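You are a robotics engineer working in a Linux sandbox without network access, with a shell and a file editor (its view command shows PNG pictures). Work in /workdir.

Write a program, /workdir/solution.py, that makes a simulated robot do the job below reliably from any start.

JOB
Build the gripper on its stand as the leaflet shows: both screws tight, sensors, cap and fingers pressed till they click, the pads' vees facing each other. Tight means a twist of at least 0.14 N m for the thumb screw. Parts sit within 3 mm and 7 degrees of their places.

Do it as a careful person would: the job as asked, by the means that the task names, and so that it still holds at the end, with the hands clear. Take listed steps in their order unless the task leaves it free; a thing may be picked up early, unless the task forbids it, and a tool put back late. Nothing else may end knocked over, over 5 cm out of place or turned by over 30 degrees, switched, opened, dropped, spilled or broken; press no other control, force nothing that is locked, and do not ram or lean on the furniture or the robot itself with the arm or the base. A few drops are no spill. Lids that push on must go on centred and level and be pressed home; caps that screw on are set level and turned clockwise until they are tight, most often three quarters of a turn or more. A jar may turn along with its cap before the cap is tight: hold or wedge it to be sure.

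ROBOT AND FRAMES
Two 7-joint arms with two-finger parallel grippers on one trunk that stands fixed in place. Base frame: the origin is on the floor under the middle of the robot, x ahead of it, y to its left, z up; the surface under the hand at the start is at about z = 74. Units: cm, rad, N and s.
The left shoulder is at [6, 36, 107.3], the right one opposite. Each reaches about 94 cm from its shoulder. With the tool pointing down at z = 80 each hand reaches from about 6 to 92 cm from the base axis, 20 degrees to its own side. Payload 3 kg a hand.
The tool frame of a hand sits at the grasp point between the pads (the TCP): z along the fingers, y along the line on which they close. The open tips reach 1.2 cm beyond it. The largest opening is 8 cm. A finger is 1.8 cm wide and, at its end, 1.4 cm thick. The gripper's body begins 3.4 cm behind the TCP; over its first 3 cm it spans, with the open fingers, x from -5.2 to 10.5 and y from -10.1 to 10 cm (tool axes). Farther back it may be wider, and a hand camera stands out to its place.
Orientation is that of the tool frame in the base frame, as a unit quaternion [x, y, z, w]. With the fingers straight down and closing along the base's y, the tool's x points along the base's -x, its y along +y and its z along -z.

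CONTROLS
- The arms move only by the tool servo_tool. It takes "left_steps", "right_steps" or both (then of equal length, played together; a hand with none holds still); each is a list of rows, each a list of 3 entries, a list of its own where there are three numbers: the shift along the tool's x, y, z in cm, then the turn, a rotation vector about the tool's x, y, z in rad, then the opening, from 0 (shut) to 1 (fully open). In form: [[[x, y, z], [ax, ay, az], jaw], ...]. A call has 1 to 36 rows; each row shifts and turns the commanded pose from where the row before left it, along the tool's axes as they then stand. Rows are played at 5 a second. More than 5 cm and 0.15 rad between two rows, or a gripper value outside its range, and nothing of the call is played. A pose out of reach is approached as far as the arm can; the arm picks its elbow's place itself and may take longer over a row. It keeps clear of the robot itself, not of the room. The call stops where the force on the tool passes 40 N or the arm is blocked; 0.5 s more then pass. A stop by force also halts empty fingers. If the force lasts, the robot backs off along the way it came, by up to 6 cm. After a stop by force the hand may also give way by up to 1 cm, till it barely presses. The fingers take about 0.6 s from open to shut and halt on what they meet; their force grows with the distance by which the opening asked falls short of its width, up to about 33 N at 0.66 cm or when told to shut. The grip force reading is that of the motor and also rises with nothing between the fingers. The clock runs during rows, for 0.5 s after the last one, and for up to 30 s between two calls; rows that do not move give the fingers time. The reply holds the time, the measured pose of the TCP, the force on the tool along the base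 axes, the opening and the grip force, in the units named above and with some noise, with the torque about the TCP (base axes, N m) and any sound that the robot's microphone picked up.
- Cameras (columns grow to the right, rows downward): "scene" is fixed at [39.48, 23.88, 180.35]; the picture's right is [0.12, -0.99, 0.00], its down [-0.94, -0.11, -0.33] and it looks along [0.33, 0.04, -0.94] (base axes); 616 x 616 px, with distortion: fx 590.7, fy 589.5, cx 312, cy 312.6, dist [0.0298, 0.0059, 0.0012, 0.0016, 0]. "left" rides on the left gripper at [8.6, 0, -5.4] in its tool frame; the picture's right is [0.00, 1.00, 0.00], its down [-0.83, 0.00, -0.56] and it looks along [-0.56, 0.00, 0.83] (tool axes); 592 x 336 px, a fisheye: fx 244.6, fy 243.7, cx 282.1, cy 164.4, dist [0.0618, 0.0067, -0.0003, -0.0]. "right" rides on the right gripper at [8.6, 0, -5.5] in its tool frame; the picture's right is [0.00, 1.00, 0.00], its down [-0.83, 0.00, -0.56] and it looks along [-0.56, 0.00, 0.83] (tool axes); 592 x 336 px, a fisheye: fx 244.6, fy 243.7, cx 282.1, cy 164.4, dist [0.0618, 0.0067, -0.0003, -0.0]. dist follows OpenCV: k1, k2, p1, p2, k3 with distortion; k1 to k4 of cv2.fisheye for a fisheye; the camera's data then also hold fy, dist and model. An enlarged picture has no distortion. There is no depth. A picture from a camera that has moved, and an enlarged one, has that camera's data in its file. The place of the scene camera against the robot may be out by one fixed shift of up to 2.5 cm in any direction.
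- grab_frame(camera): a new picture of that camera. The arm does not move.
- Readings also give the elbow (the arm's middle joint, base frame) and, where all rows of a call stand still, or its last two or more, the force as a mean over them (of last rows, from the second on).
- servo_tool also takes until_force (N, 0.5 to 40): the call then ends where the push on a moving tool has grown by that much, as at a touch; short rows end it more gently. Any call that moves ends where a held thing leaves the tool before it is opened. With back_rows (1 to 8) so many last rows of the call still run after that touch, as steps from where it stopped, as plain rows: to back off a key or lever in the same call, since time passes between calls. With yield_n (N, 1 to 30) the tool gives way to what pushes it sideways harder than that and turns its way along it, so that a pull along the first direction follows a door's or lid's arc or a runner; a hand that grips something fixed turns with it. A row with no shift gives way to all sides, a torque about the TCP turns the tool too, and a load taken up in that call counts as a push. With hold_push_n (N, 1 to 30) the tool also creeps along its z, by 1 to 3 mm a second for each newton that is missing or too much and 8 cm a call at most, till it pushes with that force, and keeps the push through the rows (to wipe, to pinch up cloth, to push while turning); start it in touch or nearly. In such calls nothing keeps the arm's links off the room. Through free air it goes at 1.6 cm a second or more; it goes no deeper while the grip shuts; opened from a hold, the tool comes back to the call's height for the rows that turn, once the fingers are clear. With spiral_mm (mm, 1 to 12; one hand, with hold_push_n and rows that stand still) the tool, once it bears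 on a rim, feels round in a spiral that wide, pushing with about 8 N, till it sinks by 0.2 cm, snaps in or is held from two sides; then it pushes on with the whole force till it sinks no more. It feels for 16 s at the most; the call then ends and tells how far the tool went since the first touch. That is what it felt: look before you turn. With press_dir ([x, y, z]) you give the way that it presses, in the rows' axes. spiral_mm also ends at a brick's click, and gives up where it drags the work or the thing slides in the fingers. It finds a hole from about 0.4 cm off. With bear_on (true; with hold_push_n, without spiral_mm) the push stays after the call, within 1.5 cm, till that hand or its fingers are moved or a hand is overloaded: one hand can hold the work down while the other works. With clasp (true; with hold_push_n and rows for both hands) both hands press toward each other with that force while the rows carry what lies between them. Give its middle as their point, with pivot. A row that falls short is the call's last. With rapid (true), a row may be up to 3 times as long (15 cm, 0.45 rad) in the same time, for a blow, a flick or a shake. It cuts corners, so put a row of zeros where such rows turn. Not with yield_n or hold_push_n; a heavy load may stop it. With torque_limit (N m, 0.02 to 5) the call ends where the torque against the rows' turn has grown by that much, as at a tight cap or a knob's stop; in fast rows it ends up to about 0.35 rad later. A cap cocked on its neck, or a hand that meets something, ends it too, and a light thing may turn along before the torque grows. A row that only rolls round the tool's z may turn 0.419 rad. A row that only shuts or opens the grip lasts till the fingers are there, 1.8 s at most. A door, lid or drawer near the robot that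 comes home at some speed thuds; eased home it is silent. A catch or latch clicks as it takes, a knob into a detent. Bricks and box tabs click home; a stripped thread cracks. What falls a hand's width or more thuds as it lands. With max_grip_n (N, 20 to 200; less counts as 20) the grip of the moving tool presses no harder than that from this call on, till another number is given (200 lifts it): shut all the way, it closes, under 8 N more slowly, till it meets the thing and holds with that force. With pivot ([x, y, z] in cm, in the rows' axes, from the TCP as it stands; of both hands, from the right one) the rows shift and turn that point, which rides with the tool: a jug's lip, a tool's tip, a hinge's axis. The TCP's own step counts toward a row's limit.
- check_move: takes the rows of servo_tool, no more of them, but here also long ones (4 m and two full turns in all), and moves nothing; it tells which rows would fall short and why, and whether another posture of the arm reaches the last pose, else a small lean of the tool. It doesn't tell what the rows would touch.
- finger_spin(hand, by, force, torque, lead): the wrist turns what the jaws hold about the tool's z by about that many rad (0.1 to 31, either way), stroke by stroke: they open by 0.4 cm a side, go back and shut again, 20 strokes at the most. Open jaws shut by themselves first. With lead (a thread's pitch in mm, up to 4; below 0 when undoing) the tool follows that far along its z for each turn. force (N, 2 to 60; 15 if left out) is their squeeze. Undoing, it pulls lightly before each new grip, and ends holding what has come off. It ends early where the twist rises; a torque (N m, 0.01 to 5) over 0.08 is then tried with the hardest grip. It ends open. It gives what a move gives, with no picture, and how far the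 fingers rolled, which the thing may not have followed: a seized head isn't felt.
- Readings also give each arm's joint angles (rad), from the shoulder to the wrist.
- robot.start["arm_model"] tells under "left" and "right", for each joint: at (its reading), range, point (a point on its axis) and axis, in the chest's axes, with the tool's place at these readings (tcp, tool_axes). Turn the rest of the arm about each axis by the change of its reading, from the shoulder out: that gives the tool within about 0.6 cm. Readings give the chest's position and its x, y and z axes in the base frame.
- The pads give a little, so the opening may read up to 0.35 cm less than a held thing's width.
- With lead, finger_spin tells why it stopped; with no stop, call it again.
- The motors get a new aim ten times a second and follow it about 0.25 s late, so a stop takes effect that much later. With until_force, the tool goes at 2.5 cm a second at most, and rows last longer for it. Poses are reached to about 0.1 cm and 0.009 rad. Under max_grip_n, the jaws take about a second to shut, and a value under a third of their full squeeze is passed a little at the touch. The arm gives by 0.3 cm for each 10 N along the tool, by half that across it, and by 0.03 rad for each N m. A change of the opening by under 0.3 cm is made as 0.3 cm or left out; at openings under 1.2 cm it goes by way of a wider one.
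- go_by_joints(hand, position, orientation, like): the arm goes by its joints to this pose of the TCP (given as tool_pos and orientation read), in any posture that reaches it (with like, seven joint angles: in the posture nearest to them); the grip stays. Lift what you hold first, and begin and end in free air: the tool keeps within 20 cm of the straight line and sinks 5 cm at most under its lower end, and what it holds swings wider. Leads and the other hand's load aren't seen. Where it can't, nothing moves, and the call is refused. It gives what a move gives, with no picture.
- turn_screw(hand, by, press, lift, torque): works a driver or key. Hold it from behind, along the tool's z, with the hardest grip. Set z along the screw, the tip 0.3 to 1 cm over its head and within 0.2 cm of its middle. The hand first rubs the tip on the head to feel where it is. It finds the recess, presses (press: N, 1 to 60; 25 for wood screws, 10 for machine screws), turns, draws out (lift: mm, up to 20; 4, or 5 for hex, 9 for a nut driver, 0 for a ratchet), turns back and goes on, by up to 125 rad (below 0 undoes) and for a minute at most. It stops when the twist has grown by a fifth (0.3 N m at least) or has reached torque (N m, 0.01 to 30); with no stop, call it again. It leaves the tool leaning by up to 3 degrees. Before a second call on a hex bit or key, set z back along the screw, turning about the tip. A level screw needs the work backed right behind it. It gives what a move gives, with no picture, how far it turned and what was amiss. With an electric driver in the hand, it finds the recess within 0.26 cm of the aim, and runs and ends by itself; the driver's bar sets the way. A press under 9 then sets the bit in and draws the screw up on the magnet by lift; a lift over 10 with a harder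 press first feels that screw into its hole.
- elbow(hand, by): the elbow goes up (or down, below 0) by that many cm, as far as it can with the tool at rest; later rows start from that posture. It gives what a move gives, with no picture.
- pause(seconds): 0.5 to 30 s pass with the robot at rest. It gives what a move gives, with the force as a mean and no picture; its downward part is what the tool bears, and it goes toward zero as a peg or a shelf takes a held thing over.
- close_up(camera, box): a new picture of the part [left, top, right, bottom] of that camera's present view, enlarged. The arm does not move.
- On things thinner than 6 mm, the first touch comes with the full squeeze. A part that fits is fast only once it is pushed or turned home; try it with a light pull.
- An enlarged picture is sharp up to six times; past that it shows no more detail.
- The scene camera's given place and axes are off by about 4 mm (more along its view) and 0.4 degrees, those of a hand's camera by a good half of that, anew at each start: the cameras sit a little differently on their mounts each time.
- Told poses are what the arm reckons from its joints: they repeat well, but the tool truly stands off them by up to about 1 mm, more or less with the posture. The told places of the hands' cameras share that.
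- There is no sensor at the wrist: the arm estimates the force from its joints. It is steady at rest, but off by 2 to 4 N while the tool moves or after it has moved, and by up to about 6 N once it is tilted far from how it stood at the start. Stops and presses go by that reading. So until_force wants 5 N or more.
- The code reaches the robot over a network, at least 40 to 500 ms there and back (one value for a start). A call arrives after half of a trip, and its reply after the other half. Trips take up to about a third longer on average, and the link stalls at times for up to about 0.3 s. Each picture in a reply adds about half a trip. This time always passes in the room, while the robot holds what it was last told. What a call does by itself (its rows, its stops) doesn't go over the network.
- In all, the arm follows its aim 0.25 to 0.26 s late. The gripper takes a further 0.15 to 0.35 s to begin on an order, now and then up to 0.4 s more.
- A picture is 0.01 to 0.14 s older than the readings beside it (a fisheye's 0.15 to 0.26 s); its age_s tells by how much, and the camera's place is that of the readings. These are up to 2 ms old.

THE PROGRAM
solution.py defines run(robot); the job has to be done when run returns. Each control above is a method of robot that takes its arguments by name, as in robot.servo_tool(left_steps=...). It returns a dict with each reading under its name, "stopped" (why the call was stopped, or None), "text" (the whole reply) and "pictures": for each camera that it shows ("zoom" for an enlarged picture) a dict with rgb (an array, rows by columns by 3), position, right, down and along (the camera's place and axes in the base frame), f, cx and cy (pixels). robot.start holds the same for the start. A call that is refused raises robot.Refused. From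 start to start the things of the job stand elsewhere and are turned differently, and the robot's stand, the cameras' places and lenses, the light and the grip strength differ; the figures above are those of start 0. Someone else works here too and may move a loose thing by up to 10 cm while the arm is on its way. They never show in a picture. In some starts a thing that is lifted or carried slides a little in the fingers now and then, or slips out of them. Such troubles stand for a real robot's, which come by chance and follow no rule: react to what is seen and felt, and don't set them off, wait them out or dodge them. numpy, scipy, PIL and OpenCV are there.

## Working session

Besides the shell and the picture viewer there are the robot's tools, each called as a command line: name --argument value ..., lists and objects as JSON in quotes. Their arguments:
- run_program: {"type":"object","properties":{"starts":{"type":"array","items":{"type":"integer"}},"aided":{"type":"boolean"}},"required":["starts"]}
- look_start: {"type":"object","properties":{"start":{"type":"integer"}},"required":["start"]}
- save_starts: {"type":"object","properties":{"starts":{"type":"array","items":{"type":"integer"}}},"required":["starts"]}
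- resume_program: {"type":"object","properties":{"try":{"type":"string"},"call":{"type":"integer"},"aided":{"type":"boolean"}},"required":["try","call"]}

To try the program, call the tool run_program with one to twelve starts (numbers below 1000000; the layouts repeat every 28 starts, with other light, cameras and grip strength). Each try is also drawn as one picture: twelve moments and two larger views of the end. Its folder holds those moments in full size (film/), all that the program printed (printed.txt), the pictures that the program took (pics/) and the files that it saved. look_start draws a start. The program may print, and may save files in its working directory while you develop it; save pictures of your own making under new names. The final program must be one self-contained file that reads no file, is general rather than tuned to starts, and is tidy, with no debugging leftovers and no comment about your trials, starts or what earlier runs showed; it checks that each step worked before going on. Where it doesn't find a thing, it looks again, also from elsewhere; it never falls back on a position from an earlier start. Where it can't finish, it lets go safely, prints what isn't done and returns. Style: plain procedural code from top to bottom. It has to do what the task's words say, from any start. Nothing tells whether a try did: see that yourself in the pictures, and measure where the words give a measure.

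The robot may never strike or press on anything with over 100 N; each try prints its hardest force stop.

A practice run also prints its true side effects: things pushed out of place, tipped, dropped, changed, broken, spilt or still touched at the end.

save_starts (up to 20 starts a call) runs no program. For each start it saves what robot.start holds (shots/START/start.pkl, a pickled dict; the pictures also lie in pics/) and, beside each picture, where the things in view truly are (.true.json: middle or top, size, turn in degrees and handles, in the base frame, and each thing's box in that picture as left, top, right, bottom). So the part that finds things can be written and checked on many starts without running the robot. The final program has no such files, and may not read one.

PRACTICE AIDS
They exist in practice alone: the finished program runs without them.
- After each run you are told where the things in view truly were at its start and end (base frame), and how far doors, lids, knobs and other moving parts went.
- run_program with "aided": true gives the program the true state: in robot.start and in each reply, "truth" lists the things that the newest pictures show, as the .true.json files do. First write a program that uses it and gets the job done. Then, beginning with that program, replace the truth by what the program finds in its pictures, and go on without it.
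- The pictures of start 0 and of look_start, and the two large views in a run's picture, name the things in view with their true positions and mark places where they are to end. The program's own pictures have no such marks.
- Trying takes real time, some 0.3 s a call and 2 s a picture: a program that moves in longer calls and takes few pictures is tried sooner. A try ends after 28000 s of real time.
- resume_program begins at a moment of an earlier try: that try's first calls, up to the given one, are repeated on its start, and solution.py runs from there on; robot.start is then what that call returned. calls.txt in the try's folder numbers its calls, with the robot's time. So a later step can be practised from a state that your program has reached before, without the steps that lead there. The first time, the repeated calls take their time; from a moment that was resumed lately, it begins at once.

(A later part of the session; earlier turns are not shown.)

```bash
cd /workdir; cat src/10_geom.py src/20_parts.py
```

```text
"""Builds the gripper on its stand, in the order of the leaflet.

The hand cameras find each part by laying a model of its edges on their pictures. A planner picks a hand and a hold
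that suit both the place where the part lies and its seat, and has the part moved first if there are none. Over the
seat, the part in the fingers and the gripper are measured in one picture; the part is then felt in, pressed or screwed
home, and looked at again. After any setback the robot looks round and takes the step up anew.
"""
import re
from functools import lru_cache

import cv2
import numpy as np
from scipy import ndimage
from scipy.spatial import cKDTree
from scipy.spatial.transform import Rotation

# ------------------------------------------------------------------ frames
# Poses are 4x4 matrices, lengths are in cm.

X, Y, Z = np.eye(3)
inv = np.linalg.inv


def frame(pos=(0, 0, 0), rot=None):
    pose = np.eye(4)
    pose[:3, 3] = pos
    if rot is not None:
        pose[:3, :3] = rot
    return pose


def shift(x=0.0, y=0.0, z=0.0):
    return frame((x, y, z))


def turn(axis, degrees):
    return frame(rot=Rotation.from_rotvec(np.radians(degrees) * np.asarray(axis, float)).as_matrix())


def twist(values):
    """Pose from a shift and a rotation vector."""
    return frame(values[:3], cv2.Rodrigues(np.array(values[3:6], float))[0])


def rotvec(pose):
    return Rotation.from_matrix(pose[:3, :3]).as_rotvec()


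def apply(pose, points):
    return np.asarray(points, float) @ pose[:3, :3].T + pose[:3, 3]


def unit(v):
    return v / np.maximum(np.linalg.norm(v, axis=-1, keepdims=True), 1e-9)


def angle_between(a, b):
    return np.degrees(np.arccos(np.clip(unit(a) @ unit(b), -1, 1)))


def heading(v):
    return np.degrees(np.arctan2(v[1], v[0]))


def wrap(degrees):
    return (degrees + 180) % 360 - 180


def ramp(values, low, high):
    return np.clip((values - low) / (high - low), 0, 1)


def about(point, motion):
    """The same motion, centred on a point."""
    return frame(point) @ motion @ frame(-np.asarray(point))


def raised(pose, height):
    return shift(z=height) @ pose


def lean(pose):
    """Degrees by which the fingers of a hand point away from straight down."""
    return angle_between(pose[:3, 2], -Z)


# ------------------------------------------------------------------ shapes
# A shape is a set of convex solids, with points sampled along its edges and over its faces.


def rect(dx, dy, z, x=0.0, y=0.0):
    return np.array([[x + sx * dx / 2, y + sy * dy / 2, z] for sx, sy in ((-1, -1), (1, -1), (1, 1), (-1, 1))])


def circle(radius, z, x=0.0, y=0.0):
    a = np.linspace(0, 2 * np.pi, 36, endpoint=False)
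    return np.c_[x + radius * np.cos(a), y + radius * np.sin(a), np.full(36, z)]


def box(colour, dx, dy, z0, z1, x=0.0, y=0.0):
    return colour, [rect(dx, dy, z0, x, y), rect(dx, dy, z1, x, y)]


def rod(colour, radius, z0, z1, below=0.0, above=0.0, x=0.0, y=0.0):
    """Cylinder with optional chamfers."""
    profile = [(radius - below, z0)] * bool(below) + [(radius, z0 + below), (radius, z1 - above)]
    profile += [(radius - above, z1)] * bool(above)
    return colour, [circle(r, z, x, y) for r, z in profile]


def edge_samples(a, b, left, right, step):
    """Rows of point, tangent, the normals of the two faces that meet there and the length (in steps) it stands for."""
    n = int(np.ceil(np.linalg.norm(b - a) / step))
    s = (np.arange(n)[:, None] + 0.5) / n
    return np.c_[a + s * (b - a), np.tile(np.r_[unit(b - a), left, right, np.linalg.norm(b - a) / n / step], (n, 1))]


def inside(planes, points, margin=0.0):
    return (points @ planes[:, :3].T - planes[:, 3] < margin).all(1)


def skin_samples(rings, step):
    """Points all over the faces of a convex solid."""
    rings = rings[:, ::3] if rings.shape[1] > 12 else rings
    count = int(np.linalg.norm(rings - np.roll(rings, 1, 1), axis=2).max() / step) + 1
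    rings = np.concatenate([rings + (np.roll(rings, -1, 1) - rings) * k / count for k in range(count)], 1)
    rings = [rings[0].mean(0, keepdims=True), *rings, rings[-1].mean(0, keepdims=True)]
    points = np.vstack([np.linspace(a, b, int(np.linalg.norm(b - a, axis=1).max() / step) + 2).reshape(-1, 3)
                        for a, b in zip(rings, rings[1:])])
    points = points[np.argsort(-np.linalg.norm(points - points.mean(0), axis=1))]
    return points[np.unique(np.round(points / step), axis=0, return_index=True)[1]]


def make_shape(lofts, rims=(), step=0.137):
    """lofts: (colour, rings from the bottom up); rims: (outline, normal) of holes and marks on a face."""
    solids, edges = [], []
    for colour, rings in lofts:
        rings = np.array(rings, float)
        levels, n = rings.shape[:2]
        sides = unit(np.cross(np.roll(rings, -1, 1)[:-1] - rings[:-1], rings[1:] - rings[:-1]))
        normals = np.concatenate([np.tile(-Z, (1, n, 1)), sides, np.tile(Z, (1, n, 1))])
        planes = np.c_[sides.reshape(-1, 3), (sides * rings[:-1]).sum(2).ravel()]
        planes = np.vstack([planes, np.r_[-Z, -rings[0, 0, 2]], np.r_[Z, rings[-1, 0, 2]]])
        solids.append({"colour": colour, "planes": planes, "corners": rings.reshape(-1, 3),
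                       "skin": skin_samples(rings, 2.5 * step)})
        for k in range(levels):
            for i in range(n):
                edges.append(edge_samples(rings[k, i], rings[k, (i + 1) % n], normals[k, i], normals[k + 1, i], step))
                if k + 1 < levels:
                    edges.append(edge_samples(rings[k, i], rings[k + 1, i], sides[k, i - 1], sides[k, i], step))
    edges = np.vstack(edges)
    seam = np.zeros(len(edges), bool)
    for solid in solids:
        p, a, b = edges[:, :3], 0.02 * edges[:, 6:9], 0.02 * edges[:, 9:12]
        across = inside(solid["planes"], p + a - b, -0.005) | inside(solid["planes"], p - a + b, -0.005)
        seam |= across & ~inside(solid["planes"], p + a + b)
    edges = edges[~seam]
    sharp = (edges[:, 6:9] * edges[:, 9:12]).sum(1) < 0.9
    marks = [edge_samples(a, b, normal, normal, step) for rim, normal in rims for a, b in zip(rim, np.roll(rim, -1, 0))]
    drawn = np.arange(len(edges) + sum(map(len, marks))) >= len(edges)
    edges = np.vstack([edges] + marks)
    corners = np.vstack([solid["corners"] for solid in solids])
    middle = (corners.min(0) + corners.max(0)) / 2
    return {"solids": solids, "edges": edges, "sharp": np.r_[sharp, drawn[drawn]], "drawn": drawn,
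            "corners": corners, "skin": np.vstack([solid["skin"] for solid in solids]), "middle": middle,
            "size": np.ptp(corners, axis=0), "radius": np.linalg.norm(corners - middle, axis=1).max()}


def line_shape(lines, normal, count):
    """A shape of bare lines that are seen from the side of the normal."""
    edges = np.vstack([edge_samples(a, b, normal, normal, np.linalg.norm(b - a) / (count - 0.1)) for a, b in lines])
    return {"solids": [], "edges": edges, "sharp": np.ones(len(edges), bool), "drawn": np.zeros(len(edges), bool),
            "middle": np.zeros(3), "radius": 0}


def ray_entry(planes, eye, points, shrink=0.0):
    """Share of the way from eye to each point at which a convex solid is entered (inf if it is missed)."""
    slope = (points - eye) @ planes[:, :3].T
    room = planes[:, 3] - shrink - planes[:, :3] @ eye
    with np.errstate(divide="ignore", invalid="ignore"):
        t = room / slope
    enter = np.where(slope < 0, t, -np.inf).max(1)
    emerge = np.where(slope >= 0, t, np.inf).min(1)
    return np.where((enter < emerge) & (emerge > 0), enter, np.inf)


def hidden(shape, pose, eye, points):
    """Which points (base frame) the shape hides from the eye."""
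    result = np.zeros(len(points), bool)
    middle, rays = apply(pose, shape["middle"]) - eye, unit(points - eye)
    close = np.linalg.norm(np.cross(rays, middle), axis=1) < shape["radius"]
    if close.any():
        back = inv(pose)
        for solid in shape["solids"]:
            result[close] |= ray_entry(solid["planes"], apply(back, eye), apply(back, points[close]), 0.02) < 1
    return result


def visible_edges(shape, pose, eye, others=()):
    """Indices of the edge samples seen from eye, and which of them lie on an outline."""
    edges = shape["edges"]
    view = unit(apply(inv(pose), eye) - edges[:, :3])
    a, b = (view * edges[:, 6:9]).sum(1), (view * edges[:, 9:12]).sum(1)
    outline = (a > 0) != (b > 0)
    index = np.nonzero(outline | (shape["sharp"] & (np.minimum(a, b) > 0.12)))[0]
    for other, place in [(shape, pose), *others]:
        index = index[~hidden(other, place, eye, apply(pose, edges[index, :3]))]
    return index, outline[index]


# ------------------------------------------------------------------ pictures
# A view holds a picture without distortion: pose (of the camera), f, centre and rgb.


def project(view, points):
    local = apply(inv(view["pose"]), points)
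    return view["f"] * local[..., :2] / np.maximum(local[..., 2:], 1e-3) + view["centre"]


def sample(image, pixels):
    pixels = np.asarray(pixels, np.float32)
    return cv2.remap(image, pixels[..., 0], pixels[..., 1], cv2.INTER_LINEAR, borderMode=cv2.BORDER_REPLICATE)


def in_picture(view, pixels, border=3):
    height, width = view["rgb"].shape[:2]
    return ((pixels > border) & (pixels < [width - 1 - border, height - 1 - border])).all(-1)


def make_view(shot):
    axes = np.c_[shot["right"], shot["down"], shot["along"]]
    rgb = np.asarray(shot["rgb"], np.float32)
    return {"pose": frame(shot["position"], Rotation.from_matrix(axes).as_matrix()), "f": shot["f"],
            "centre": np.array([shot["cx"], shot["cy"]]) - 0.5, "rgb": rgb,
            "tone": cv2.GaussianBlur(np.sqrt(rgb + 4) * 16, (0, 0), 0.9)}


def match_edges(view, shape, pose, reach, others=()):
    """For each visible edge sample, the best edge of the picture within reach (pixels) across it."""
    index, outline = visible_edges(shape, pose, view["pose"][:3, 3], others)
    pixels, along = edge_pixels(view, shape["edges"][index], pose)
    keep = in_picture(view, pixels, reach / 2 + 3)
    index, outline, pixels, along = index[keep], outline[keep], pixels[keep], along[keep]
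    across = np.c_[-along[:, 1], along[:, 0]]
    match = {"index": index, "across": across, "found": pixels, "weights": np.zeros(len(index))}
    if not len(index):
        return match
    steps = np.arange(-np.ceil(reach) - 2, np.ceil(reach) + 3)
    line = pixels[:, None] + steps[None, :, None] * across[:, None]
    strips = [sample(view["tone"], line + s * along[:, None]) for s in (-2.0, 0.0, 2.0)]
    profile = sum(strips) / 3
    slope = np.linalg.norm(profile[:, 2:] - profile[:, :-2], axis=2) / 2
    lengthwise = np.linalg.norm(strips[2] - strips[0], axis=2)[:, 2:-2] / 4
    before, peak, after, steps = slope[:, :-2], slope[:, 1:-1], slope[:, 2:], steps[2:-2]
    clear = np.maximum(peak - 1.5 * lengthwise, 0) * ((peak >= before) & (peak > after))
    best = np.argmax(np.sqrt(np.minimum(clear, 20)) * np.exp(-0.7 * (steps / reach) ** 2), 1)
    before, peak, after, clear = (a[np.arange(len(best)), best] for a in (before, peak, after, clear))
    offset = steps[best] + np.clip(0.5 * (after - before) / np.maximum(2 * peak - before - after, 1e-6), -0.5, 0.5)
    weights = ramp(clear, 0.8, 5.8) * np.where(outline, 1.0, 0.6) * shape["edges"][index, 12]
    match.update(found=pixels + offset[:, None] * across, weights=weights)
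    return match


def edge_errors(view, shape, pose, match):
    pixels = project(view, apply(pose, shape["edges"][match["index"], :3]))
    return ((pixels - match["found"]) * match["across"]).sum(1)


def robust_solve(errors, weights, values, prior, scale, rounds=5):
    """Gauss-Newton steps on errors(values) in pixels, with outliers faded and a prior spread round zero."""
    base = errors(values)
    slopes = np.stack([(errors(values + 1e-5 * e) - base) / 1e-5 for e in np.eye(len(values))], 1)
    step = np.zeros(len(values))
    for k in range(rounds):
        w = weights / (1 + ((base + slopes @ step) / (scale * (1 + 2 * 0.4 ** k))) ** 2) ** 2 / (4 + scale ** 2)
        step = -np.linalg.solve(slopes.T @ (slopes * w[:, None]) + np.diag(prior ** -2.0),
                                slopes.T @ (w * base) + values / prior ** 2)
    return values + step


def edge_support(view, shape, pose, others=(), blur=1.0):
    """Share of the shape's edges that the picture bears out (its holes count extra), and how many are in view."""
    index, outline = visible_edges(shape, pose, view["pose"][:3, 3], others)
    pixels, along = edge_pixels(view, shape["edges"][index], pose)
    weights = np.where(outline, 1.0, 0.5) * shape["edges"][index, 12] * in_picture(view, pixels)
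    if not weights.any():
        return 0.0, 0.0
    agree = agreement(sample(edge_flow(view, blur), pixels[None]), along)[0]
    return np.clip(agree, -0.3, 1) * (1 + 0.5 * shape["drawn"][index]) @ weights / weights.sum(), weights.sum()


def edge_pixels(view, edges, pose):
    pixels = project(view, apply(pose, edges[:, :3]))
    return pixels, unit(project(view, apply(pose, edges[:, :3] + 0.01 * edges[:, 3:6])) - pixels)


def agreement(flow, along):
    return flow[..., 0] * (along[:, 1] ** 2 - along[:, 0] ** 2) - flow[..., 1] * 2 * along[:, 0] * along[:, 1]


def fit_pose(views, shape, pose, spread, reaches, others=(), axes=None):
    """Lay a shape's edges on the pictures; spread tells how far it may shift (cm) and turn (rad) along the axes."""
    pivot = frame(apply(pose, shape["middle"]), axes)
    local, values = inv(pivot) @ pose, np.zeros(6)
    for reach in reaches:
        matches = [match_edges(view, shape, pivot @ twist(values) @ local, reach, view["hand"] + list(others))
                   for view in views]

        def errors(v):
            moved = pivot @ twist(v) @ local
            return np.concatenate([edge_errors(view, shape, moved, m) for view, m in zip(views, matches)])

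        weights = np.concatenate([m["weights"] for m in matches])
        values = robust_solve(errors, weights, values, np.array(spread, float), reach / 3)
    return pivot @ twist(values) @ local


def slide_search(view, flow, shape, pose, offsets):
    """How well the edges of a flow picture follow the shape's, for each of the shifts (base frame)."""
    index, outline = visible_edges(shape, pose, view["pose"][:3, 3])
    stride = len(index) // 130 + 1
    edges = shape["edges"][index[::stride]]
    weights = np.where(outline[::stride], 1.0, 0.5) * edges[:, 12]
    if not len(edges):
        return np.zeros(len(offsets))
    back = inv(view["pose"])
    local = apply(back @ pose, edges[:, :3]).astype(np.float32) + (offsets @ back[:3, :3].T).astype(np.float32)[:, None]
    depth = np.maximum(local[..., 2], 1e-3) / np.float32(view["f"])
    columns, rows = (local[..., k] / depth + np.float32(view["centre"][k]) for k in (0, 1))
    found = cv2.remap(flow, columns, rows, cv2.INTER_LINEAR)
    return agreement(found, edge_pixels(view, edges, pose)[1].astype(np.float32)) @ weights / weights.sum()


def edge_flow(view, blur):
    """Edge direction at each pixel as a vector at twice the gradient's angle, of length 1 on a clear edge."""
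    if ("flow", blur) not in view:
        dx, dy = (cv2.Sobel(view["tone"], cv2.CV_32F, a, 1 - a) / 8 for a in (1, 0))
        flow = cv2.GaussianBlur(np.dstack([(dx * dx - dy * dy).sum(2), 2 * (dx * dy).sum(2)]), (0, 0), blur)
        view["flow", blur] = flow / (np.linalg.norm(flow, axis=2, keepdims=True) + 12 / blur)
    return view["flow", blur]


def grid(*axes):
    return np.stack(np.meshgrid(*axes, indexing="ij"), -1).reshape(-1, len(axes)).astype(float)


# ------------------------------------------------------------------ the parts
# Each has its origin in the middle of its foot, and z up as it sits in the gripper.

CORNERS = [(sx * 4.2, sy * 2.05) for sx in (-1, 1) for sy in (-1, 1)]
SHAPES = {
    "stand": make_shape([box("orange", 12.98, 7.57, 0, 3.0)]
                        + [rod("metal", 0.4, 3.0, 3.9, above=0.12, x=x) for x in (-3, 3)]
                        + [box("orange", 2.2, 2.4, 0, 0.3, x) for x in (-7.6, 7.6)], step=0.237),
    "rack": make_shape([box("black", 25, 3.2, 0, 2.6)] + [box("black", 2.2, 2.4, 0, 0.3, x) for x in (-13.6, 13.6)],
                       step=0.237),
    "rest": make_shape([box("black", 0.8, 4.35, 0, 1.1, x) for x in (-1.15, 1.15)]
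                       + [box("black", 2.2, 2.4, 0, 0.3, x) for x in (-2.65, 2.65)]),
    "leaflet": make_shape([("white", [rect(42.5, 24, 0, y=12), rect(42.5, 0.4, 26.3, y=15.4)])], step=0.437),
    "housing": make_shape([box("grey", 11, 5.6, 0, 3.4)]
                          + [box("grey", 11, 1.5, 3.4, 4.8, y=y) for y in (-2.05, 2.05)]
                          + [box("grey", 0.5, 2.6, 3.4, 4.8, x=x) for x in (-5.25, 5.25)],
                          [(circle(0.43, 4.8, x, y), Z) for x, y in CORNERS], 0.187),
    "piston": make_shape([rod("metal", 1.0, 0, 0.8), rod("metal", 0.5, 0.8, 3.58, above=0.1)]),
    "bush": make_shape([rod("brass", 1.18, 0, 1.0)], [(circle(0.63, 1.0), Z), (circle(0.63, 0), -Z)]),
    "wedge": make_shape([("red", [rect(3.2, 2.4, 0), rect(2.0, 2.4, 1.3)])], [(circle(0.53, 1.3), Z)]),
    "jaw": make_shape([("black", [rect(3.03, 2.46, 0, -0.385), rect(3.66, 2.46, 1.35, -0.07)]),
                       box("black", 1.45, 1.41, 1.35, 2.05), box("metal", 1.0, 1.0, 2.05, 3.3)]),
    "cover": make_shape([box("metal", 11, 5.6, 0, 0.5)],
                        [(rim, normal) for z, normal in ((0.5, Z), (0, -Z))
                         for rim in [circle(0.48, z, x, y) for x, y in CORNERS]
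                         + [circle(0.56, z), rect(2.25, 1.7, z, -2.8), rect(2.25, 1.7, z, 2.8)]], 0.187),
    "screw": make_shape([rod("metal", 0.39, 0, 1.2, below=0.1), rod("metal", 0.66, 1.2, 2.75),
                         rod("metal", 0.91, 2.75, 3.9)]),
    "cap": make_shape([rod("green", 0.44, 0, 0.41, below=0.11), rod("green", 0.8, 0.41, 1.6, 0.05, 0.11)]),
    "sensor": make_shape([rod("metal", 0.4, 0, 2.02, below=0.1), rod("yellow", 0.64, 2.02, 3.8, above=0.1)]),
    "finger": make_shape([box("blue", 1.98, 1.98, 0, 1.82), ("blue", [rect(1.89, 1.89, 1.82), rect(1.58, 1.58, 4.6)]),
                          box("blue", 0.87, 0.87, 4.6, 5.9)], [(rect(1.1, 1.1, 0), -Z)]),
    "pad": make_shape([("coral", [[[-0.8, 0, z], [0.64, 0, z], [1.24, 1.1, z], [-0.8, 1.1, z]] for z in (0, 1.78)]),
                       ("coral", [[[-0.8, -1.1, z], [1.24, -1.1, z], [0.64, 0, z], [-0.8, 0, z]] for z in (0, 1.78)])],
                      [(rect(0.98, 0.98, 0), -Z)]),
}

# How often a shape repeats itself in a turn about its z, and the ways in which it can lie (the usual one first).
REPEATS = {"stand": 2, "rack": 2, "rest": 2, "leaflet": 1, "housing": 2, "piston": 24, "bush": 24, "wedge": 2, "jaw": 1,
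           "cover": 2, "screw": 24, "cap": 24, "sensor": 24, "finger": 4, "pad": 1}
LIES = {"housing": [(X, 0), (X, 90), (X, 180), (Y, 90)], "piston": [(X, 0), (Y, 100.5)], "bush": [(X, 0), (Y, 90)],
        "wedge": [(X, 0), (X, 90), (X, 180), (Y, 115)],
        "jaw": [(X, 0), (X, 90), (X, -90), (Y, -90), (Y, 65), (Y, 123), (Y, -126)],
        "screw": [(Y, 80), (Y, 180)], "cap": [(X, 0), (Y, 90), (Y, 180)], "sensor": [(Y, 90), (Y, 180)],
        "finger": [(Y, 93), (X, 0)], "pad": [(X, 0), (X, 90), (X, -90), (Y, 90), (Y, -90), (X, 180)]}

# Parts that look much the same when turned over about this axis.
TWINS = {"jaw": Z, "pad": X}
JAW_PLACE = 2.82
# The steps of the leaflet: the kind of part, what it goes into, and its seat in the frame of that.
STEPS = {"housing": ("housing", "stand", shift(z=3)), "piston": ("piston", "housing", shift(z=1.0)),
         "bush": ("bush", "piston", shift(z=1.4)), "wedge": ("wedge", "piston", shift(z=2.4)),
         "first jaw": ("jaw", "housing", shift(-JAW_PLACE, 0, 3.4)),
         "second jaw": ("jaw", "housing", shift(JAW_PLACE, 0, 3.4) @ turn(Z, 180)),
         "cover": ("cover", "housing", shift(z=4.8)),
         "first screw": ("screw", "cover", shift(-4.2, -2.05, -0.7)),
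         "second screw": ("screw", "cover", shift(4.2, 2.05, -0.7)), "cap": ("cap", "cover", shift(z=0.1)),
         "first sensor": ("sensor", "cover", shift(-4.2, 2.05, -1.52)),
         "second sensor": ("sensor", "cover", shift(4.2, -2.05, -1.52)),
         "first finger": ("finger", "first jaw", shift(z=2.05)),
         "second finger": ("finger", "second jaw", shift(z=2.05)),
         "first pad": ("pad", "first finger", shift(z=4.6)), "second pad": ("pad", "second finger", shift(z=4.6))}
# How far above its place a part may stand before it is pressed or screwed home.
RISES = {"screw": (0.7, 0.35, 0), "cap": (0.2, 0), "sensor": (0.2, 0), "finger": (0.1,)}


@lru_cache(None)
def spins(kind):
    return [turn(Z, 360 * k / REPEATS[kind]) for k in range(REPEATS[kind])]


def lowest(kind, pose):
    return apply(pose, SHAPES[kind]["corners"])[:, 2].min()


def lying(kind, way):
    """Pose of a part at rest on the plane z = 0, with its middle over the origin."""
    pose = turn(*way)
    middle = apply(pose, SHAPES[kind]["middle"])
    return shift(-middle[0], -middle[1], -lowest(kind, pose)) @ pose


def middle_of(thing):
    return apply(thing["pose"], thing["shape"]["middle"])
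```

```bash
cd /workdir; cat src/30_motion.py src/40_camera.py
```

```text
# ------------------------------------------------------------------ the arms

HANDS = ("left", "right")
SIDE = {"left": 1, "right": -1}
DOWN = frame(rot=np.diag([-1.0, 1.0, -1.0]))
UPPER_ARM, FOREARM, WRIST_OFFSET, HAND_LENGTH = 32.66, 39.28, 8.8, 21.04
PLAIN_POSTURE = [-0.2, -0.3, -0.1, 2.6, 0.0, 0.9, -0.3]
TIP = 1.2  # the fingertips lie this far beyond the TCP
TABLE = 74.0
world = {"things": [], "built": {}, "fast": set(), "step": None, "busy": "left", "bad holds": [], "bad spots": [],
         "mirages": [], "surveys": 0}
arms = {hand: {"held": None, "tangled": False} for hand in HANDS}


class Setback(Exception):
    """A step did not work out."""


def call(name, **arguments):
    """Use a control and keep the readings that it gives. A click tells that the part being mounted is home."""
    try:
        reply = getattr(world["robot"], name)(**arguments)
    except world["robot"].Refused as refusal:
        raise Setback("%s was refused (%s)" % (name, refusal))
    keep_readings(reply)
    if re.search("^heard.*(snap|click)", reply["text"], re.MULTILINE):
        world["fast"].add(world["step"])
    return reply


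def keep_readings(reply):
    for hand, arm in arms.items():
        if hand + "_tool_pos" in reply:
            arm["pose"] = frame(reply[hand + "_tool_pos"], Rotation.from_quat(reply[hand + "_orientation"]).as_matrix())
            arm["force"] = np.array(reply[hand + "_ft_force"])
            arm["width"] = reply[hand + "_gripper_width"]
            arm["joints"] = np.array(reply[hand + "_joint angles"])


def tool_pose(pos, yaw, pitch=0.0):
    """Fingers down; at yaw 0 the camera is on the robot's side, and a positive pitch raises it."""
    return frame(pos) @ turn(Z, yaw) @ DOWN @ turn(Y, pitch)


def posture(hand, pose):
    """Wrist, last joint's angle (degrees) and a measure of ease (below 0: not to be used) with the elbow up."""
    shoulder, axis = arms[hand]["shoulder"], pose[:3, 2]
    flange = pose[:3, 3] - HAND_LENGTH * axis
    outward = forearm = unit((flange - shoulder) * [1, 1, 0])
    for _ in range(3):
        out = unit(forearm - forearm @ axis * axis)
        wrist = flange - WRIST_OFFSET * out
        span = np.linalg.norm(wrist - shoulder)
        ahead = (wrist - shoulder) / span
        dip = np.arccos(min((FOREARM ** 2 + span ** 2 - UPPER_ARM ** 2) / (2 * FOREARM * span), 1)) + 0.21
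        forearm = np.cos(dip) * ahead + np.sin(dip) * unit(ahead * ahead[2] - Z)
    last = wrap(SIDE[hand] * np.degrees(np.arctan2(-out @ pose[:3, 1], -out @ pose[:3, 0])) + 45) - 45
    ease = min((UPPER_ARM + FOREARM - 0.25 - span) / 2, (span - 25) / 5, (last + 200) / 12, (110 - last) / 12,
               (angle_between(forearm, axis) - 16) / 14, (78 - angle_between(out, outward)) / 12)
    return wrist, last, ease


@lru_cache(None)
def hand_shape(width, whole=True):
    """The hand in its tool frame, with room to spare round all but the fingers; or only what its camera sees."""
    lofts = []
    for s in (-1, 1):
        lofts.append(box("black", 1.76, 1.43, -0.55, TIP, y=s * (width / 2 + 0.715)))
        lofts.append(("grey", [rect(2.1, 1.2, -2.1, y=s * (width / 2 + 2.0)),
                               rect(1.8, 0.8, -0.55, y=s * (width / 2 + 1.2))]))
        lofts.append(box("grey", 2.1, 2.3, -3.4, -2.1, y=s * (width / 2 + 1.55)))
    if whole:
        lofts += [("grey", [rect(5.4, 21.2, -6), rect(4.2, 21.0, -3.1)]), box("grey", 6.4, 21.2, -11, -6),
                  box("black", 3.5, 4.0, -11, -5.1, x=-3.85), box("black", 5.2, 4.2, -9, -3.9, x=9.1),
                  box("black", 8.0, 4.2, -11, -6.5, x=6), box("grey", 11, 11, -27, -10.4)]
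    else:
        lofts.append(box("grey", 3.2, 21, -8, -3.4))
    shape = make_shape(lofts, step=5)
    shape["planes"] = np.array([solid["planes"] for solid in shape["solids"]])
    return shape


def obstacles(without=()):
    """Points all over the things on the table."""
    return np.vstack([np.zeros((0, 3))] + [apply(thing["pose"], thing["shape"]["skin"]) for thing in world["things"]
                                           if not any(thing is other for other in without)])


def clearance(hand, pose, width, points, load=None, floor=None):
    """Least gap (up to 3 cm) from the hand, and from a load (shape, pose in the tool frame), to points and table."""
    shape, wrist = hand_shape(round(width, 1)), posture(hand, pose)[0]
    gaps = [3.0, apply(pose, shape["corners"])[:, 2].min() - (floor or TABLE), wrist[2] - 8 - TABLE,
            np.sqrt(((points - wrist) ** 2).sum(1).min(initial=np.inf)) - 8]
    local = apply(inv(pose), points)
    local = local[(np.abs(local - shape["middle"]) < shape["size"] / 2 + 3).all(1)]
    if len(local):
        planes = shape["planes"].reshape(-1, 4)
        gaps.append((planes[:, :3] @ local.T - planes[:, 3:]).reshape(-1, 6, len(local)).max(1).min())
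    if load:
        part, place = load[0], pose @ load[1]
        gaps.append((np.abs(apply(inv(place), points) - part["middle"]) - part["size"] / 2).max(1).min(initial=np.inf))
        gaps.append(apply(place, part["corners"])[:, 2].min() - TABLE)
    return min(gaps)


def rows_through(start, poses, opening, step=4.0, swing=0.14):
    rows = []
    for goal in poses:
        change = rotvec(inv(start) @ goal)
        way = goal[:3, 3] - start[:3, 3]
        n = int(max(1, np.ceil(np.linalg.norm(way) / step), np.ceil(np.linalg.norm(change) / swing)))
        for k in range(n):
            axes = start[:3, :3] @ Rotation.from_rotvec(change * k / n).as_matrix()
            rows.append([(axes.T @ way / n).tolist(), (change / n).tolist(), float(np.clip(opening / 8, 0, 1))])
        start = goal
    return rows


def move(hand, poses, opening=None, step=4.0, rest=0, **options):
    """Move through the poses; returns the last reply."""
    arm = arms[hand]
    if opening is not None:
        arm["opening"] = opening
    rows = rows_through(arm["aim"], poses + poses[-1:] * rest, arm["opening"], step)
    for k in range(0, len(rows), 36):
        reply = call("servo_tool", **{hand + "_steps": rows[k:k + 36]}, **options)
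        if reply["stopped"]:
            break
    off = inv(poses[-1]) @ arm["pose"]
    arrived = np.linalg.norm(off[:3, 3]) < 0.6 and np.linalg.norm(rotvec(off)) < 0.05
    arm["aim"] = poses[-1] if arrived and not reply["stopped"] and "hold_push_n" not in options else arm["pose"]
    if arm["held"] and (arm["width"] < arm["held_width"] / 2 or "left the tool" in (reply["stopped"] or "")):
        thing, arm["held"] = arm["held"], None
        forget(thing)
        raise Setback("the %s slipped out of the fingers" % thing["kind"])
    return reply


def grip(hand, opening, rest=0, **options):
    return move(hand, [arms[hand]["aim"]], opening, rest=rest, **options)


def coordinates(hand, pose, last):
    """Position, tilt vector and yaw of a pose, the yaw unwound to suit the last joint's angle."""
    tilt = unit(np.cross(-Z, pose[:3, 2])) * np.radians(lean(pose))
    yaw = heading(-Rotation.from_rotvec(-tilt).apply(pose[:3, 0]))
    expected = SIDE[hand] * last + heading(pose[:3, 3] - arms[hand]["shoulder"])
    return np.r_[pose[:3, 3], tilt[:2], expected + wrap(yaw - expected)]


def path_through(stations):
    poses = []
    for a, b in zip(stations, stations[1:]):
        swing = np.linalg.norm(b[3:5] - a[3:5]) + np.radians(abs(b[5] - a[5]))
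        count = int(np.ceil(max(np.linalg.norm(b[:3] - a[:3]) / 3.5, swing / 0.13) - 1e-3))
        for c in np.linspace(a, b, count + 1)[1:]:
            poses.append(twist(np.r_[c[:5], 0]) @ tool_pose((0, 0, 0), c[5]))
    return poses


def routes(shoulder, start, end, edge):
    """Up, across and down: the lowest ways first, then upright and nearer to the robot, then detours at random.
    The higher they go, the further they keep behind the x of the edge."""
    chance = np.random.default_rng(0)
    for k, (back, height) in enumerate([(0, 0), (0, 8), (0, 12), (0, 16), (8, 12), (8, 20), (0, 22), (18, 20)] * 25):
        tops = [np.r_[c[:2], max(c[2], TABLE + height), c[3:]] for c in (start, end)]
        turns = [np.r_[c[:3] - back * unit((c[:3] - shoulder) * [1, 1, 0]), 0, 0, c[5]] for c in tops] * bool(back)
        if k > 7:
            turns = [c + chance.normal([0, 0, 3, 0, 0, 0], [5, 5, 3, 0.25, 0.25, 20]) for c in turns or tops]
        between = [np.r_[max(c[0], edge + min(c[2] - TABLE + 4, 15)), c[1:]] for c in [tops[0], *turns, tops[1]]]
        yield [start, *between, end]


def find_path(hand, goal, width):
    """A free way to the goal, tight only near its ends. A part is kept away from the table's edge if that can be."""
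    arm = arms[hand]
    held = arm["held"]
    points, load = obstacles([held]), held and (held["shape"], arm["in_hand"])
    start = coordinates(hand, arm["aim"], np.degrees(arm["joints"][6]))
    end = coordinates(hand, goal, posture(hand, goal)[1])
    ends = [(pose[:3, 3], clearance(hand, pose, width, points, load) - 0.1) for pose in (arm["aim"], goal)]
    least_ease = min(0, posture(hand, arm["aim"])[2], posture(hand, goal)[2])

    def need(pose):
        return min(1.2, *[gap + 0.5 * max(np.linalg.norm(pose[:3, 3] - place) - 5, 0) for place, gap in ends])

    for slack, edge in ([(0.1, world["front"]), (0.1, world["front"] - 6)] if held else []) + [(0.1, 0), (0.6, 0)]:
        for stations in routes(arm["shoulder"], start, end, edge):
            poses = path_through(stations)
            if all(posture(hand, pose)[2] > least_ease - slack for pose in poses) and all(
                    clearance(hand, pose, width, points, load) > need(pose) for pose in poses):
                return poses + [goal]
    raise Setback("no free way for the %s hand" % hand)


def travel(hand, goal, opening=None):
    """Go to a pose through free air."""
    arm = arms[hand]
    if np.abs(goal - arm["aim"]).max() < 1e-6 and opening in (None, arm["opening"]):
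        return
    width = arm["width"] if opening is None else max(opening, arm["width"])
    reply = move(hand, find_path(hand, goal, width), opening, 2.0 if arm["held"] else 4.0, rest=1)
    if not reply["stopped"] and arm["aim"] is not goal and np.linalg.norm(arm["pose"][:3, 3] - goal[:3, 3]) < 3:
        reply = move(hand, [goal], rest=2)
    if arm["aim"] is not goal:
        arm["tangled"] = not reply["stopped"]
        raise Setback("the %s hand %s" % (hand, "met something" if reply["stopped"] else "fell short"))


def tangled(hand):
    return arms[hand]["tangled"] or np.abs(arms[hand]["joints"][[0, 2]]).max() > 1.6


def park(hand):
    """Bring the hand to its side, and a tangled arm into a plain posture by its joints."""
    arm = arms[hand]
    place = tool_pose(arm["shoulder"] * [1, 1, 0] + [38, SIDE[hand] * 14, TABLE + 28], 0)
    if np.linalg.norm(arm["pose"][:3, 3] - place[:3, 3]) > 2:
        try:
            travel(hand, place)
        except Setback:
            move(hand, [raised(arm["aim"], max(TABLE + 26 - arm["aim"][2, 3], 1))], step=1, until_force=10)
            if arm["pose"][2, 3] < TABLE + 20:
                raise
            arm["tangled"] = True
    if tangled(hand):
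        dbg("untangle", hand, np.degrees(arm["joints"]).round())  #dbg
        call("go_by_joints", hand=hand, position=place[:3, 3].tolist(), like=PLAIN_POSTURE,
             orientation=Rotation.from_matrix(place[:3, :3]).as_quat().tolist())
        arm.update(aim=arm["pose"], tangled=False)


def take_turn(hand):
    """Get the other hand out of the way."""
    park(HANDS[1 - HANDS.index(hand)])
    if tangled(hand):
        park(hand)
    world["busy"] = hand


# ------------------------------------------------------------------ the hand cameras

CAMERA = frame((8.6, 0, -5.45), np.array([[0, -0.829, -0.559], [1, 0, 0], [0, -0.559, 0.829]]))
FINGER_LINES = np.array([
    [[0.88, 0.94, -0.42], [0.88, 0.93, 0.73]], [[0.88, 1.42, -0.42], [0.88, 1.42, 0.73]],
    [[0.7, 0.25, 1.14], [0.7, 1.3, 1.14]], [[-0.88, 0.15, -0.52], [-0.88, 0.75, -0.52]],
    [[0.91, 1.57, -0.62], [0.98, 2.4, -1.97]], [[-0.88, 0.81, -0.62], [-1.04, 1.52, -1.77]],
    [[-0.7, 0.84, -0.52], [0.6, 0.84, -0.52]], [[0.88, 1.0, -0.52], [0.88, 1.35, -0.52]],
    [[0.88, 0.15, -0.52], [0.88, 0.8, -0.52]]])
BODY_LINE = np.array([[1.42, -3.0, -3.4], [1.42, 3.0, -3.4]])


def picture(hand, window):
    """An enlarged view, with the camera's place corrected."""
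    arm = arms[hand]
    view = make_view(call("close_up", camera=hand, box=[int(v) for v in window])["pictures"]["zoom"])
    view["pose"] = view["pose"] @ arm["mount"]
    view["hand"] = [(hand_shape(round(arm["width"], 1), False), arm["pose"])]
    view["camera"], view["table"] = hand, arm.get("table")
    return view


def picture_of(hand, point, radius):
    """An enlarged view of a ball round a point."""
    lens = arms[hand]["lens"]
    ray = apply(inv(arms[hand]["pose"] @ CAMERA), point)
    off = np.arctan2(np.hypot(ray[0], ray[1]), ray[2])
    middle = np.array([lens["cx"], lens["cy"]]) + lens["f"] * off * (1 + 0.06 * off ** 2) * unit(ray[:2])
    limits = np.array(lens["rgb"].shape[1::-1])
    half = np.clip(lens["f"] * np.arctan(radius / np.linalg.norm(ray)), 50, limits[1] / 2)
    middle = np.clip(middle, half, limits - half)
    return picture(hand, np.r_[middle - half, middle + half])


def finger_marks(width):
    lines = [line * [1, s, 1] + [0, s * width / 2, 0] for line in FINGER_LINES for s in (-1, 1)]
    return line_shape(lines + [BODY_LINE], X, 12)


def calibrate(hand):
    """Find how the camera really sits on its mount from where it sees the fingers."""
    arm = arms[hand]
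    arm["mount"], shots = np.eye(4), []
    for width, windows in ((2, [(205, 185, 355, 335)]), (8, [(105, 205, 235, 335), (335, 205, 465, 335)])):
        grip(hand, width, rest=3)
        for window in windows:
            view = picture(hand, window)
            shots.append((dict(view, pose=inv(arm["pose"]) @ view["pose"]), finger_marks(width)))
    told, still = shots[0][0]["pose"], np.eye(4)
    offsets = grid(np.arange(-0.7, 0.71, 0.05), np.arange(-0.7, 0.71, 0.05), np.arange(-1.4, 1.41, 0.1))
    scores = sum(slide_search(view, edge_flow(view, 3), marks, still, -offsets @ told[:3, :3].T)
                 for view, marks in shots)
    values = np.r_[offsets[np.argmax(scores)], 0, 0, 0]

    def seen(v):
        return [(dict(view, pose=told @ twist(v)), marks, still) for view, marks in shots]

    for reach in (8, 6, 4, 3, 3):
        matches = [match_edges(*shot, reach) for shot in seen(values)]
        values = robust_solve(lambda v: np.concatenate([edge_errors(*s, m) for s, m in zip(seen(v), matches)]),
                              np.concatenate([m["weights"] for m in matches]), values,
                              np.array([0.2, 0.2, 0.4, 0.003, 0.003, 0.003]), reach / 3)
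    arm["mount"] = twist(values)


def viewpoint(point, distance, yaw, pitch):
    """Pose from which the point lies in the middle of the picture's part that the fingers leave free."""
    pose = tool_pose((0, 0, 0), yaw, pitch)
    return frame(point - apply(pose @ CAMERA, distance * np.array([0, -0.2, 0.98]))) @ pose
```

```bash
cd /workdir; cat src/50_find.py
```

```text
# ------------------------------------------------------------------ finding things

HUES = {"orange": (-55, 14), "coral": (-29, 14), "red": (-5, 12), "brass": (-76, 16), "yellow": (-80, 16),
        "green": (-143, 30), "blue": (123, 30)}
MAIN_COLOUR = {"stand": "orange", "rack": "black", "rest": "black", "bush": "brass", "wedge": "red", "jaw": "black",
               "cap": "green", "sensor": "yellow", "finger": "blue", "pad": "coral"}
LEDGES = ("stand", "rack", "rest", "housing", "cover")  # things on which a part that falls can stay


def table_colour(view):
    """The commonest colour of the view, which is the table's in a view from high above."""
    return np.median(view["rgb"][100:-100:4, 100:-100:4].reshape(-1, 3), 0)


def colour_map(view, colour):
    """How well each pixel suits the colour, from 0 to 1."""
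    if colour not in view:
        log = np.log((cv2.GaussianBlur(view["rgb"], (0, 0), 1.0) + 8) / (view["table"] + 8)).astype(np.float32)
        red, blue, light = log[..., 0] - log[..., 1] + 0.04, log[..., 2] - log[..., 1] - 0.11, log.mean(2)
        strength = np.hypot(red, blue)
        if colour in HUES:
            hue, room = HUES[colour]
            off = np.abs(wrap(np.degrees(np.arctan2(blue, red)) - hue))
            view[colour] = ramp(strength, 0.25, 0.45) * ramp(off, 1.5 * room, 0.75 * room)
        elif colour == "black":
            view[colour] = ramp(strength, 0.5, 0.3) * ramp(light, -0.3, -0.8)
        else:
            view[colour] = ramp(strength, 0.45, 0.25) * ramp(light, -1.7, -1.2)
    return view[colour]


def placed(things):
    return [(thing["shape"], thing["pose"]) for thing in things]


def others_than(*things):
    return placed([other for other in world["things"] if not any(other is thing for thing in things)])


def uncovered(view, others, border=3):
    """1 where neither the hand nor a known thing is in the picture."""
    mask = np.ones(view["rgb"].shape[:2], np.float32)
    for shape, pose in view["hand"] + others:
        for solid in shape["solids"]:
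            corners = apply(pose, solid["corners"])
            if apply(inv(view["pose"]), corners)[:, 2].min() > 1:
                cv2.fillConvexPoly(mask, cv2.convexHull(np.round(project(view, corners)).astype(np.int32)), 0)
    return cv2.erode(mask, np.ones((2 * border + 1,) * 2))


def colour_support(view, shape, pose, others):
    """Share of the shape's visible bulk that has the right colour."""
    suits, counts = [], []
    for solid in shape["solids"]:
        stride = len(solid["skin"]) // 60 + 1
        points = apply(pose, solid["skin"][::stride])
        pixels = project(view, points + 0.15 * (points.mean(0) - points))
        seen = in_picture(view, pixels)
        for other in others + [(dict(shape, solids=[s for s in shape["solids"] if s is not solid]), pose)]:
            seen &= ~hidden(*other, view["pose"][:3, 3], points)
        if seen.any():
            suits.append(sample(colour_map(view, solid["colour"]), pixels[None, seen]).mean())
            counts.append(seen.sum() * stride)
    return np.average(suits, weights=counts) if suits else 0.0


def likeness(views, shape, pose, others):
    """How well the pictures bear out a shape at a pose, by its edges and its colours (0 to 1)."""
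    total = weight = 0
    for view in views:
        hiding = view["hand"] + others
        own = fit_pose([view], shape, pose, (0.1, 0.1, 0.01, 0.001, 0.001, 0.003), (4, 3), others)
        support, length = edge_support(view, shape, own, hiding)
        total += length * support * np.sqrt(colour_support(view, shape, own, hiding))
        weight += length
    return total / max(weight, 0.3 * edge_length(views[0], shape, pose))


def edge_length(view, shape, pose):
    return shape["edges"][visible_edges(shape, pose, view["pose"][:3, 3])[0], 12].sum()


def best_find(view, shape, finds):
    """Of several (likeness, pose) for one thing, the one that explains the most of the picture."""
    return max(finds, key=lambda find: (find[0] - 0.25) * np.sqrt(edge_length(view, shape, find[1])))


def scale_at(view, point):
    """Pixels per cm."""
    return view["f"] / max(apply(inv(view["pose"]), point)[2], 1)


def views_of(views, point, border=10):
    """The views that show the point, the one that has it nearest to its middle first."""
    showing = [view for view in views if in_picture(view, project(view, point), border)]
    return sorted(showing, key=lambda view: np.linalg.norm(project(view, point) - len(view["rgb"]) / 2))


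def open_ground(view, perched):
    """Where in a picture a thing is to be sought: not on what is known, unless it may lie on top of that."""
    ledges = [thing for thing in world["things"] if perched and thing["kind"] in LEDGES]
    mask = uncovered(view, others_than(*ledges))
    for thing in ledges:
        index = visible_edges(thing["shape"], thing["pose"], view["pose"][:3, 3], others_than(thing))[0]
        for pixel in project(view, apply(thing["pose"], thing["shape"]["edges"][index, :3])):
            cv2.circle(mask, np.clip(pixel, -99, 9999).astype(int).tolist(), 4, 0, -1)
    return mask


def ledge_heights(shape, spots):
    """The z of what a thing would come to lie on at each of the spots (x, y)."""
    tops = obstacles([thing for thing in world["things"] if thing["loose"] or thing["kind"] == "leaflet"])
    under = cKDTree(tops[:, :2]).query_ball_point(spots, 0.45 * np.median(shape["size"]))
    return np.array([tops[index, 2].max(initial=TABLE) for index in under])


def likely_spots(kind, views, area, perched):
    """Places within the area (low corner, high corner) where the pictures hint at a thing of this kind."""
    shape, colour = SHAPES[kind], MAIN_COLOUR.get(kind)
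    xs, ys = (np.arange(low, high, 0.4) for low, high in zip(*area))
    points = grid(xs, ys, [TABLE])
    if perched:
        points[:, 2] = ledge_heights(shape, points[:, :2])
    points = points.reshape(len(xs), len(ys), 3)
    hints, seen = np.zeros((2, len(xs), len(ys)))
    for view in views:
        hint = colour_map(view, colour or "metal") * view["open"]
        if not colour:
            hint = hint * np.linalg.norm(edge_flow(view, 1.0), axis=2)
        pixels = project(view, points + 0.7 * min(shape["size"]) * Z)
        hints += sample(cv2.blur(hint.astype(np.float32), (5, 5)), pixels) * in_picture(view, pixels)
        seen += in_picture(view, pixels)
    hints *= (points[..., 2] > TABLE + 0.5) == perched
    spread = min(shape["radius"], 4) / 0.4
    hints = ndimage.gaussian_filter(hints / np.maximum(seen, 1), 0.5 * spread)
    spots = []
    floor = 0.15 * hints.max() + 1e-3
    while len(spots) < 8 and hints.max() > floor:
        i, j = np.unravel_index(np.argmax(hints), hints.shape)
        spots.append(points[i, j])
        hints[np.hypot(xs[:, None] - xs[i], ys - ys[j]) < max(shape["radius"] * 0.8, 2.2)] = 0
    return spots


def pose_guesses(kind, views, spot, ways):
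    """Poses round a spot, for each way of lying and each turn the best one, with their scores."""
    shape, guesses = SHAPES[kind], []
    step = 0.12 + 0.025 * shape["radius"]
    reach = np.arange(-9, 10) * step if shape["radius"] < 3 else np.arange(-15, 16) * step
    offsets = grid(reach, reach, [0])
    views = views_of(views, spot)[:2]
    flows = [edge_flow(view, min(round(0.6 * step * scale_at(view, spot) + 0.5), 6)) * view["open"][..., None]
             for view in views]
    for way in ways if views else []:
        span = 360 / REPEATS[kind] if way[1] % 180 == 0 else 360
        for yaw in np.arange(0, span, np.degrees(2.2 * step / shape["radius"])):
            pose = frame(spot) @ turn(Z, yaw) @ lying(kind, way)
            scores = np.mean([slide_search(view, flow, shape, pose, offsets) for view, flow in zip(views, flows)], 0)
            guesses.append((scores.max(), frame(offsets[np.argmax(scores)]) @ pose))
    return sorted(guesses, key=lambda guess: -guess[0])


ON_TABLE = (0.5, 0.5, 0.05, 0.01, 0.01, 0.2)
PROPPED = (0.5, 0.5, 0.5, 0.15, 0.15, 0.2)


def overlap(shape, pose, others, margin):
    """Share of a shape's skin that lies within the margin of the other things."""
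    points = apply(pose, shape["skin"][::3])
    return np.any([np.zeros(len(points), bool)] + [inside(solid["planes"], apply(inv(place), points), margin)
                                                   for other, place in others for solid in other["solids"]], 0).mean()


def at_rest(kind, pose):
    """The pose in which a part lies flat on the table, if there is one close to this; else None."""
    shape, up = SHAPES[kind], pose[2, :3]
    ups = [(turn(*way) @ spin)[2, :3] for way in LIES.get(kind, [(X, 0)]) for spin in spins(kind)]
    nearest = pose[:3, :3] @ max(ups, key=lambda other: other @ up)
    level = about(apply(pose, shape["middle"]), twist(np.r_[0, 0, 0, np.cross(nearest, Z)])) @ pose
    height = lowest(kind, level) - TABLE
    return raised(level, -height) if angle_between(nearest, Z) < 4 and abs(height) < 0.5 else None


def settle(kind, views, pose, others):
    """Fit a guess to the pictures: flat on the table, or else propped up on something. Gives likeness and pose."""
    shape, level = SHAPES[kind], at_rest(kind, pose)
    middle = apply(pose, shape["middle"])
    views = views_of(views, middle, -5 * shape["radius"])[:3]
    if not views:
        return 0, pose
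    others = [(s, p) for s, p in others if np.linalg.norm(apply(p, s["middle"]) - middle) < s["radius"] + 14]
    first = max((0.25 + 0.04 * shape["radius"]) * scale_at(views[0], middle), 4)
    reaches = (first, 0.6 * first + 1, 0.3 * first + 2, 3)
    fits, starts = [fit_pose(views, shape, pose if level is None else level, ON_TABLE, reaches, others)], []
    if kind in TWINS:
        twin = fits[0] @ about(shape["middle"], turn(TWINS[kind], 180))
        fits = sorted(fits + [fit_pose(views, shape, twin, ON_TABLE, reaches, others)], key=lambda fit: -fit[2, 2])
    if kind == "cover":
        starts = [raised(pose, 1) @ turn(Y, tilt) for tilt in (-10, 0, 10)]
    elif kind in LIES and overlap(shape, fits[0], others, 0.2):
        starts = fits[:1]
    for start in starts:
        propped = fit_pose(views, shape, start, PROPPED, reaches[:1] + reaches, others)
        level = at_rest(kind, propped)
        fits.append(propped if level is None else fit_pose(views, shape, level, ON_TABLE, reaches[2:], others))
    finds = [(likeness(views, shape, fit, others) - 0.03 * (abs(fit[2, 2] - fits[0][2, 2]) > 1e-3), fit) for fit in fits
             if lowest(kind, fit) > TABLE - 0.3 and overlap(shape, fit, others, -0.2) < 0.25]
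    return max(finds, key=lambda find: find[0], default=(0, pose))


def search(kind, views, area, ways, perched):
    """Likenesses and poses of what could be a thing of this kind, on the table or perched on others; the best first."""
    shape, others = SHAPES[kind], others_than()
    for view in views:
        view["open"] = open_ground(view, perched)
    guesses = [pose_guesses(kind, views, spot, ways) for spot in likely_spots(kind, views, area, perched)]
    guesses = sorted([group for group in guesses if group], key=lambda group: -group[0][0])
    finds = []
    for group in guesses:
        known = any(score > 0.5 and np.linalg.norm(apply(pose - group[0][1], shape["middle"])) < 1
                    for score, pose in finds)
        if group[0][0] > 0.55 * guesses[0][0][0] and not known:
            fits = [settle(kind, views, pose, others) for _, pose in group[:2 + len(ways)]]
            finds.append(best_find(views[0], shape, fits))
    middles = np.array([apply(pose, shape["middle"]) for _, pose in finds])
    finds = [best_find(views[0], shape, [finds[k] for k in np.nonzero(np.linalg.norm(middles - middle, axis=1) < 1)[0]])
             for middle in middles]
    mirages = [place for other, place in world["mirages"] if other == kind]
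    finds = [(score - 0.1 * sum(np.linalg.norm(apply(pose, shape["middle"]) - place) < 1.5 for place in mirages), pose)
             for score, pose in finds]
    return sorted(finds, key=lambda find: -find[0])


def find_leaflet(views, stand):
    """The leaflet stands somewhere behind the stand and faces the robot."""
    face = SHAPES["leaflet"]["corners"][[0, 1, 5, 4]]
    shape, guesses = line_shape(zip(face, np.roll(face, -1, 0)), Z - Y, 40), []
    flows = [edge_flow(view, 2) * uncovered(view, [])[..., None] for view in views]
    offsets = grid(np.arange(-12, 12, 0.5), np.arange(-30, 30, 0.7), [0])
    for yaw in np.arange(-126, -54, 1.5):
        pose = frame(stand[:3, 3] + 18 * X) @ turn(Z, yaw)
        scores = sum(slide_search(view, flow, shape, pose, offsets) for view, flow in zip(views, flows))
        guesses.append((scores.max(), frame(offsets[np.argmax(scores)]) @ pose))
    return fit_pose(views, shape, max(guesses, key=lambda guess: guess[0])[1], (2, 2, 0.05, 0.01, 0.01, 0.1), (8, 5, 3))


def find_front_edge(views):
    """The x of the table's near edge."""
    line, xs = line_shape([np.array([[0, -25, 0], [0, 35, 0]])], Z, 120), np.arange(40, 62, 0.1)
    scores = sum(slide_search(view, edge_flow(view, 1.5), line, shift(50, 0, TABLE), grid(xs - 50, [0], [0]))
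                 for view in views)
    return xs[np.argmax(scores)]


COUNTS = {"finger": 2, "wedge": 1, "pad": 2, "sensor": 2, "bush": 1, "housing": 1, "cover": 1, "rest": 1, "jaw": 2,
          "screw": 2, "piston": 1, "cap": 1}


def sure(kind):
    """The likeness above which a find is believed."""
    return {"stand": 0.5, "rack": 0.35, "housing": 0.55, "cover": 0.55, "screw": 0.36, "piston": 0.5}.get(kind, 0.45)


def add_thing(kind, pose, loose=True):
    thing = {"kind": kind, "shape": SHAPES[kind], "pose": pose, "loose": loose, "moved": False}
    world["things"].append(thing)
    return thing


def forget(thing):
    world["things"] = [other for other in world["things"] if other is not thing]
    world["built"] = {step: other for step, other in world["built"].items() if other is not thing}


def things_of(kind):
    return [thing for thing in world["things"] if thing["kind"] == kind]


def discover(kind, views, area, count, ways=1, perched=False):
    """Add up to count things of a kind that are not known yet; gives those that it found."""
    found, shape = [], SHAPES[kind]
    for score, pose in search(kind, views, area, LIES.get(kind, [(X, 0)])[:ways], perched):
        if len(found) < count and score > sure(kind) and overlap(shape, pose, placed(found), 0.02) < 0.1:
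            found.append(add_thing(kind, pose, kind in HOLDS))
    return found


def find_cap(views, rack):
    """The cap stands in one of the rack's holes."""
    shape, others = SHAPES["cap"], placed([rack])
    poses = [rack["pose"] @ shift(x, 0, 2.2) for x in (-10, -5, 0, 5, 10)]
    finds = [(likeness(views_of(views, pose[:3, 3])[:2], shape, pose, others), pose)
             for pose in poses if views_of(views, pose[:3, 3])]
    score, pose = max(finds, key=lambda find: find[0], default=(0, None))
    if score > 0.3:
        add_thing("cap", pose)


def find_missing(views, area, ways=1):
    """Look in the pictures for the things not known yet, lying in one of their first so many ways."""
    area = np.maximum(area[0], world["area"][0]), np.minimum(area[1], world["area"][1])
    if not things_of("rack"):
        discover("rack", views, area, 1)
    if things_of("rack") and not things_of("cap"):
        find_cap(views, things_of("rack")[0])
    for kind, count in COUNTS.items():
        if len(things_of(kind)) < count:
            discover(kind, views, area, count - len(things_of(kind)), ways)
```

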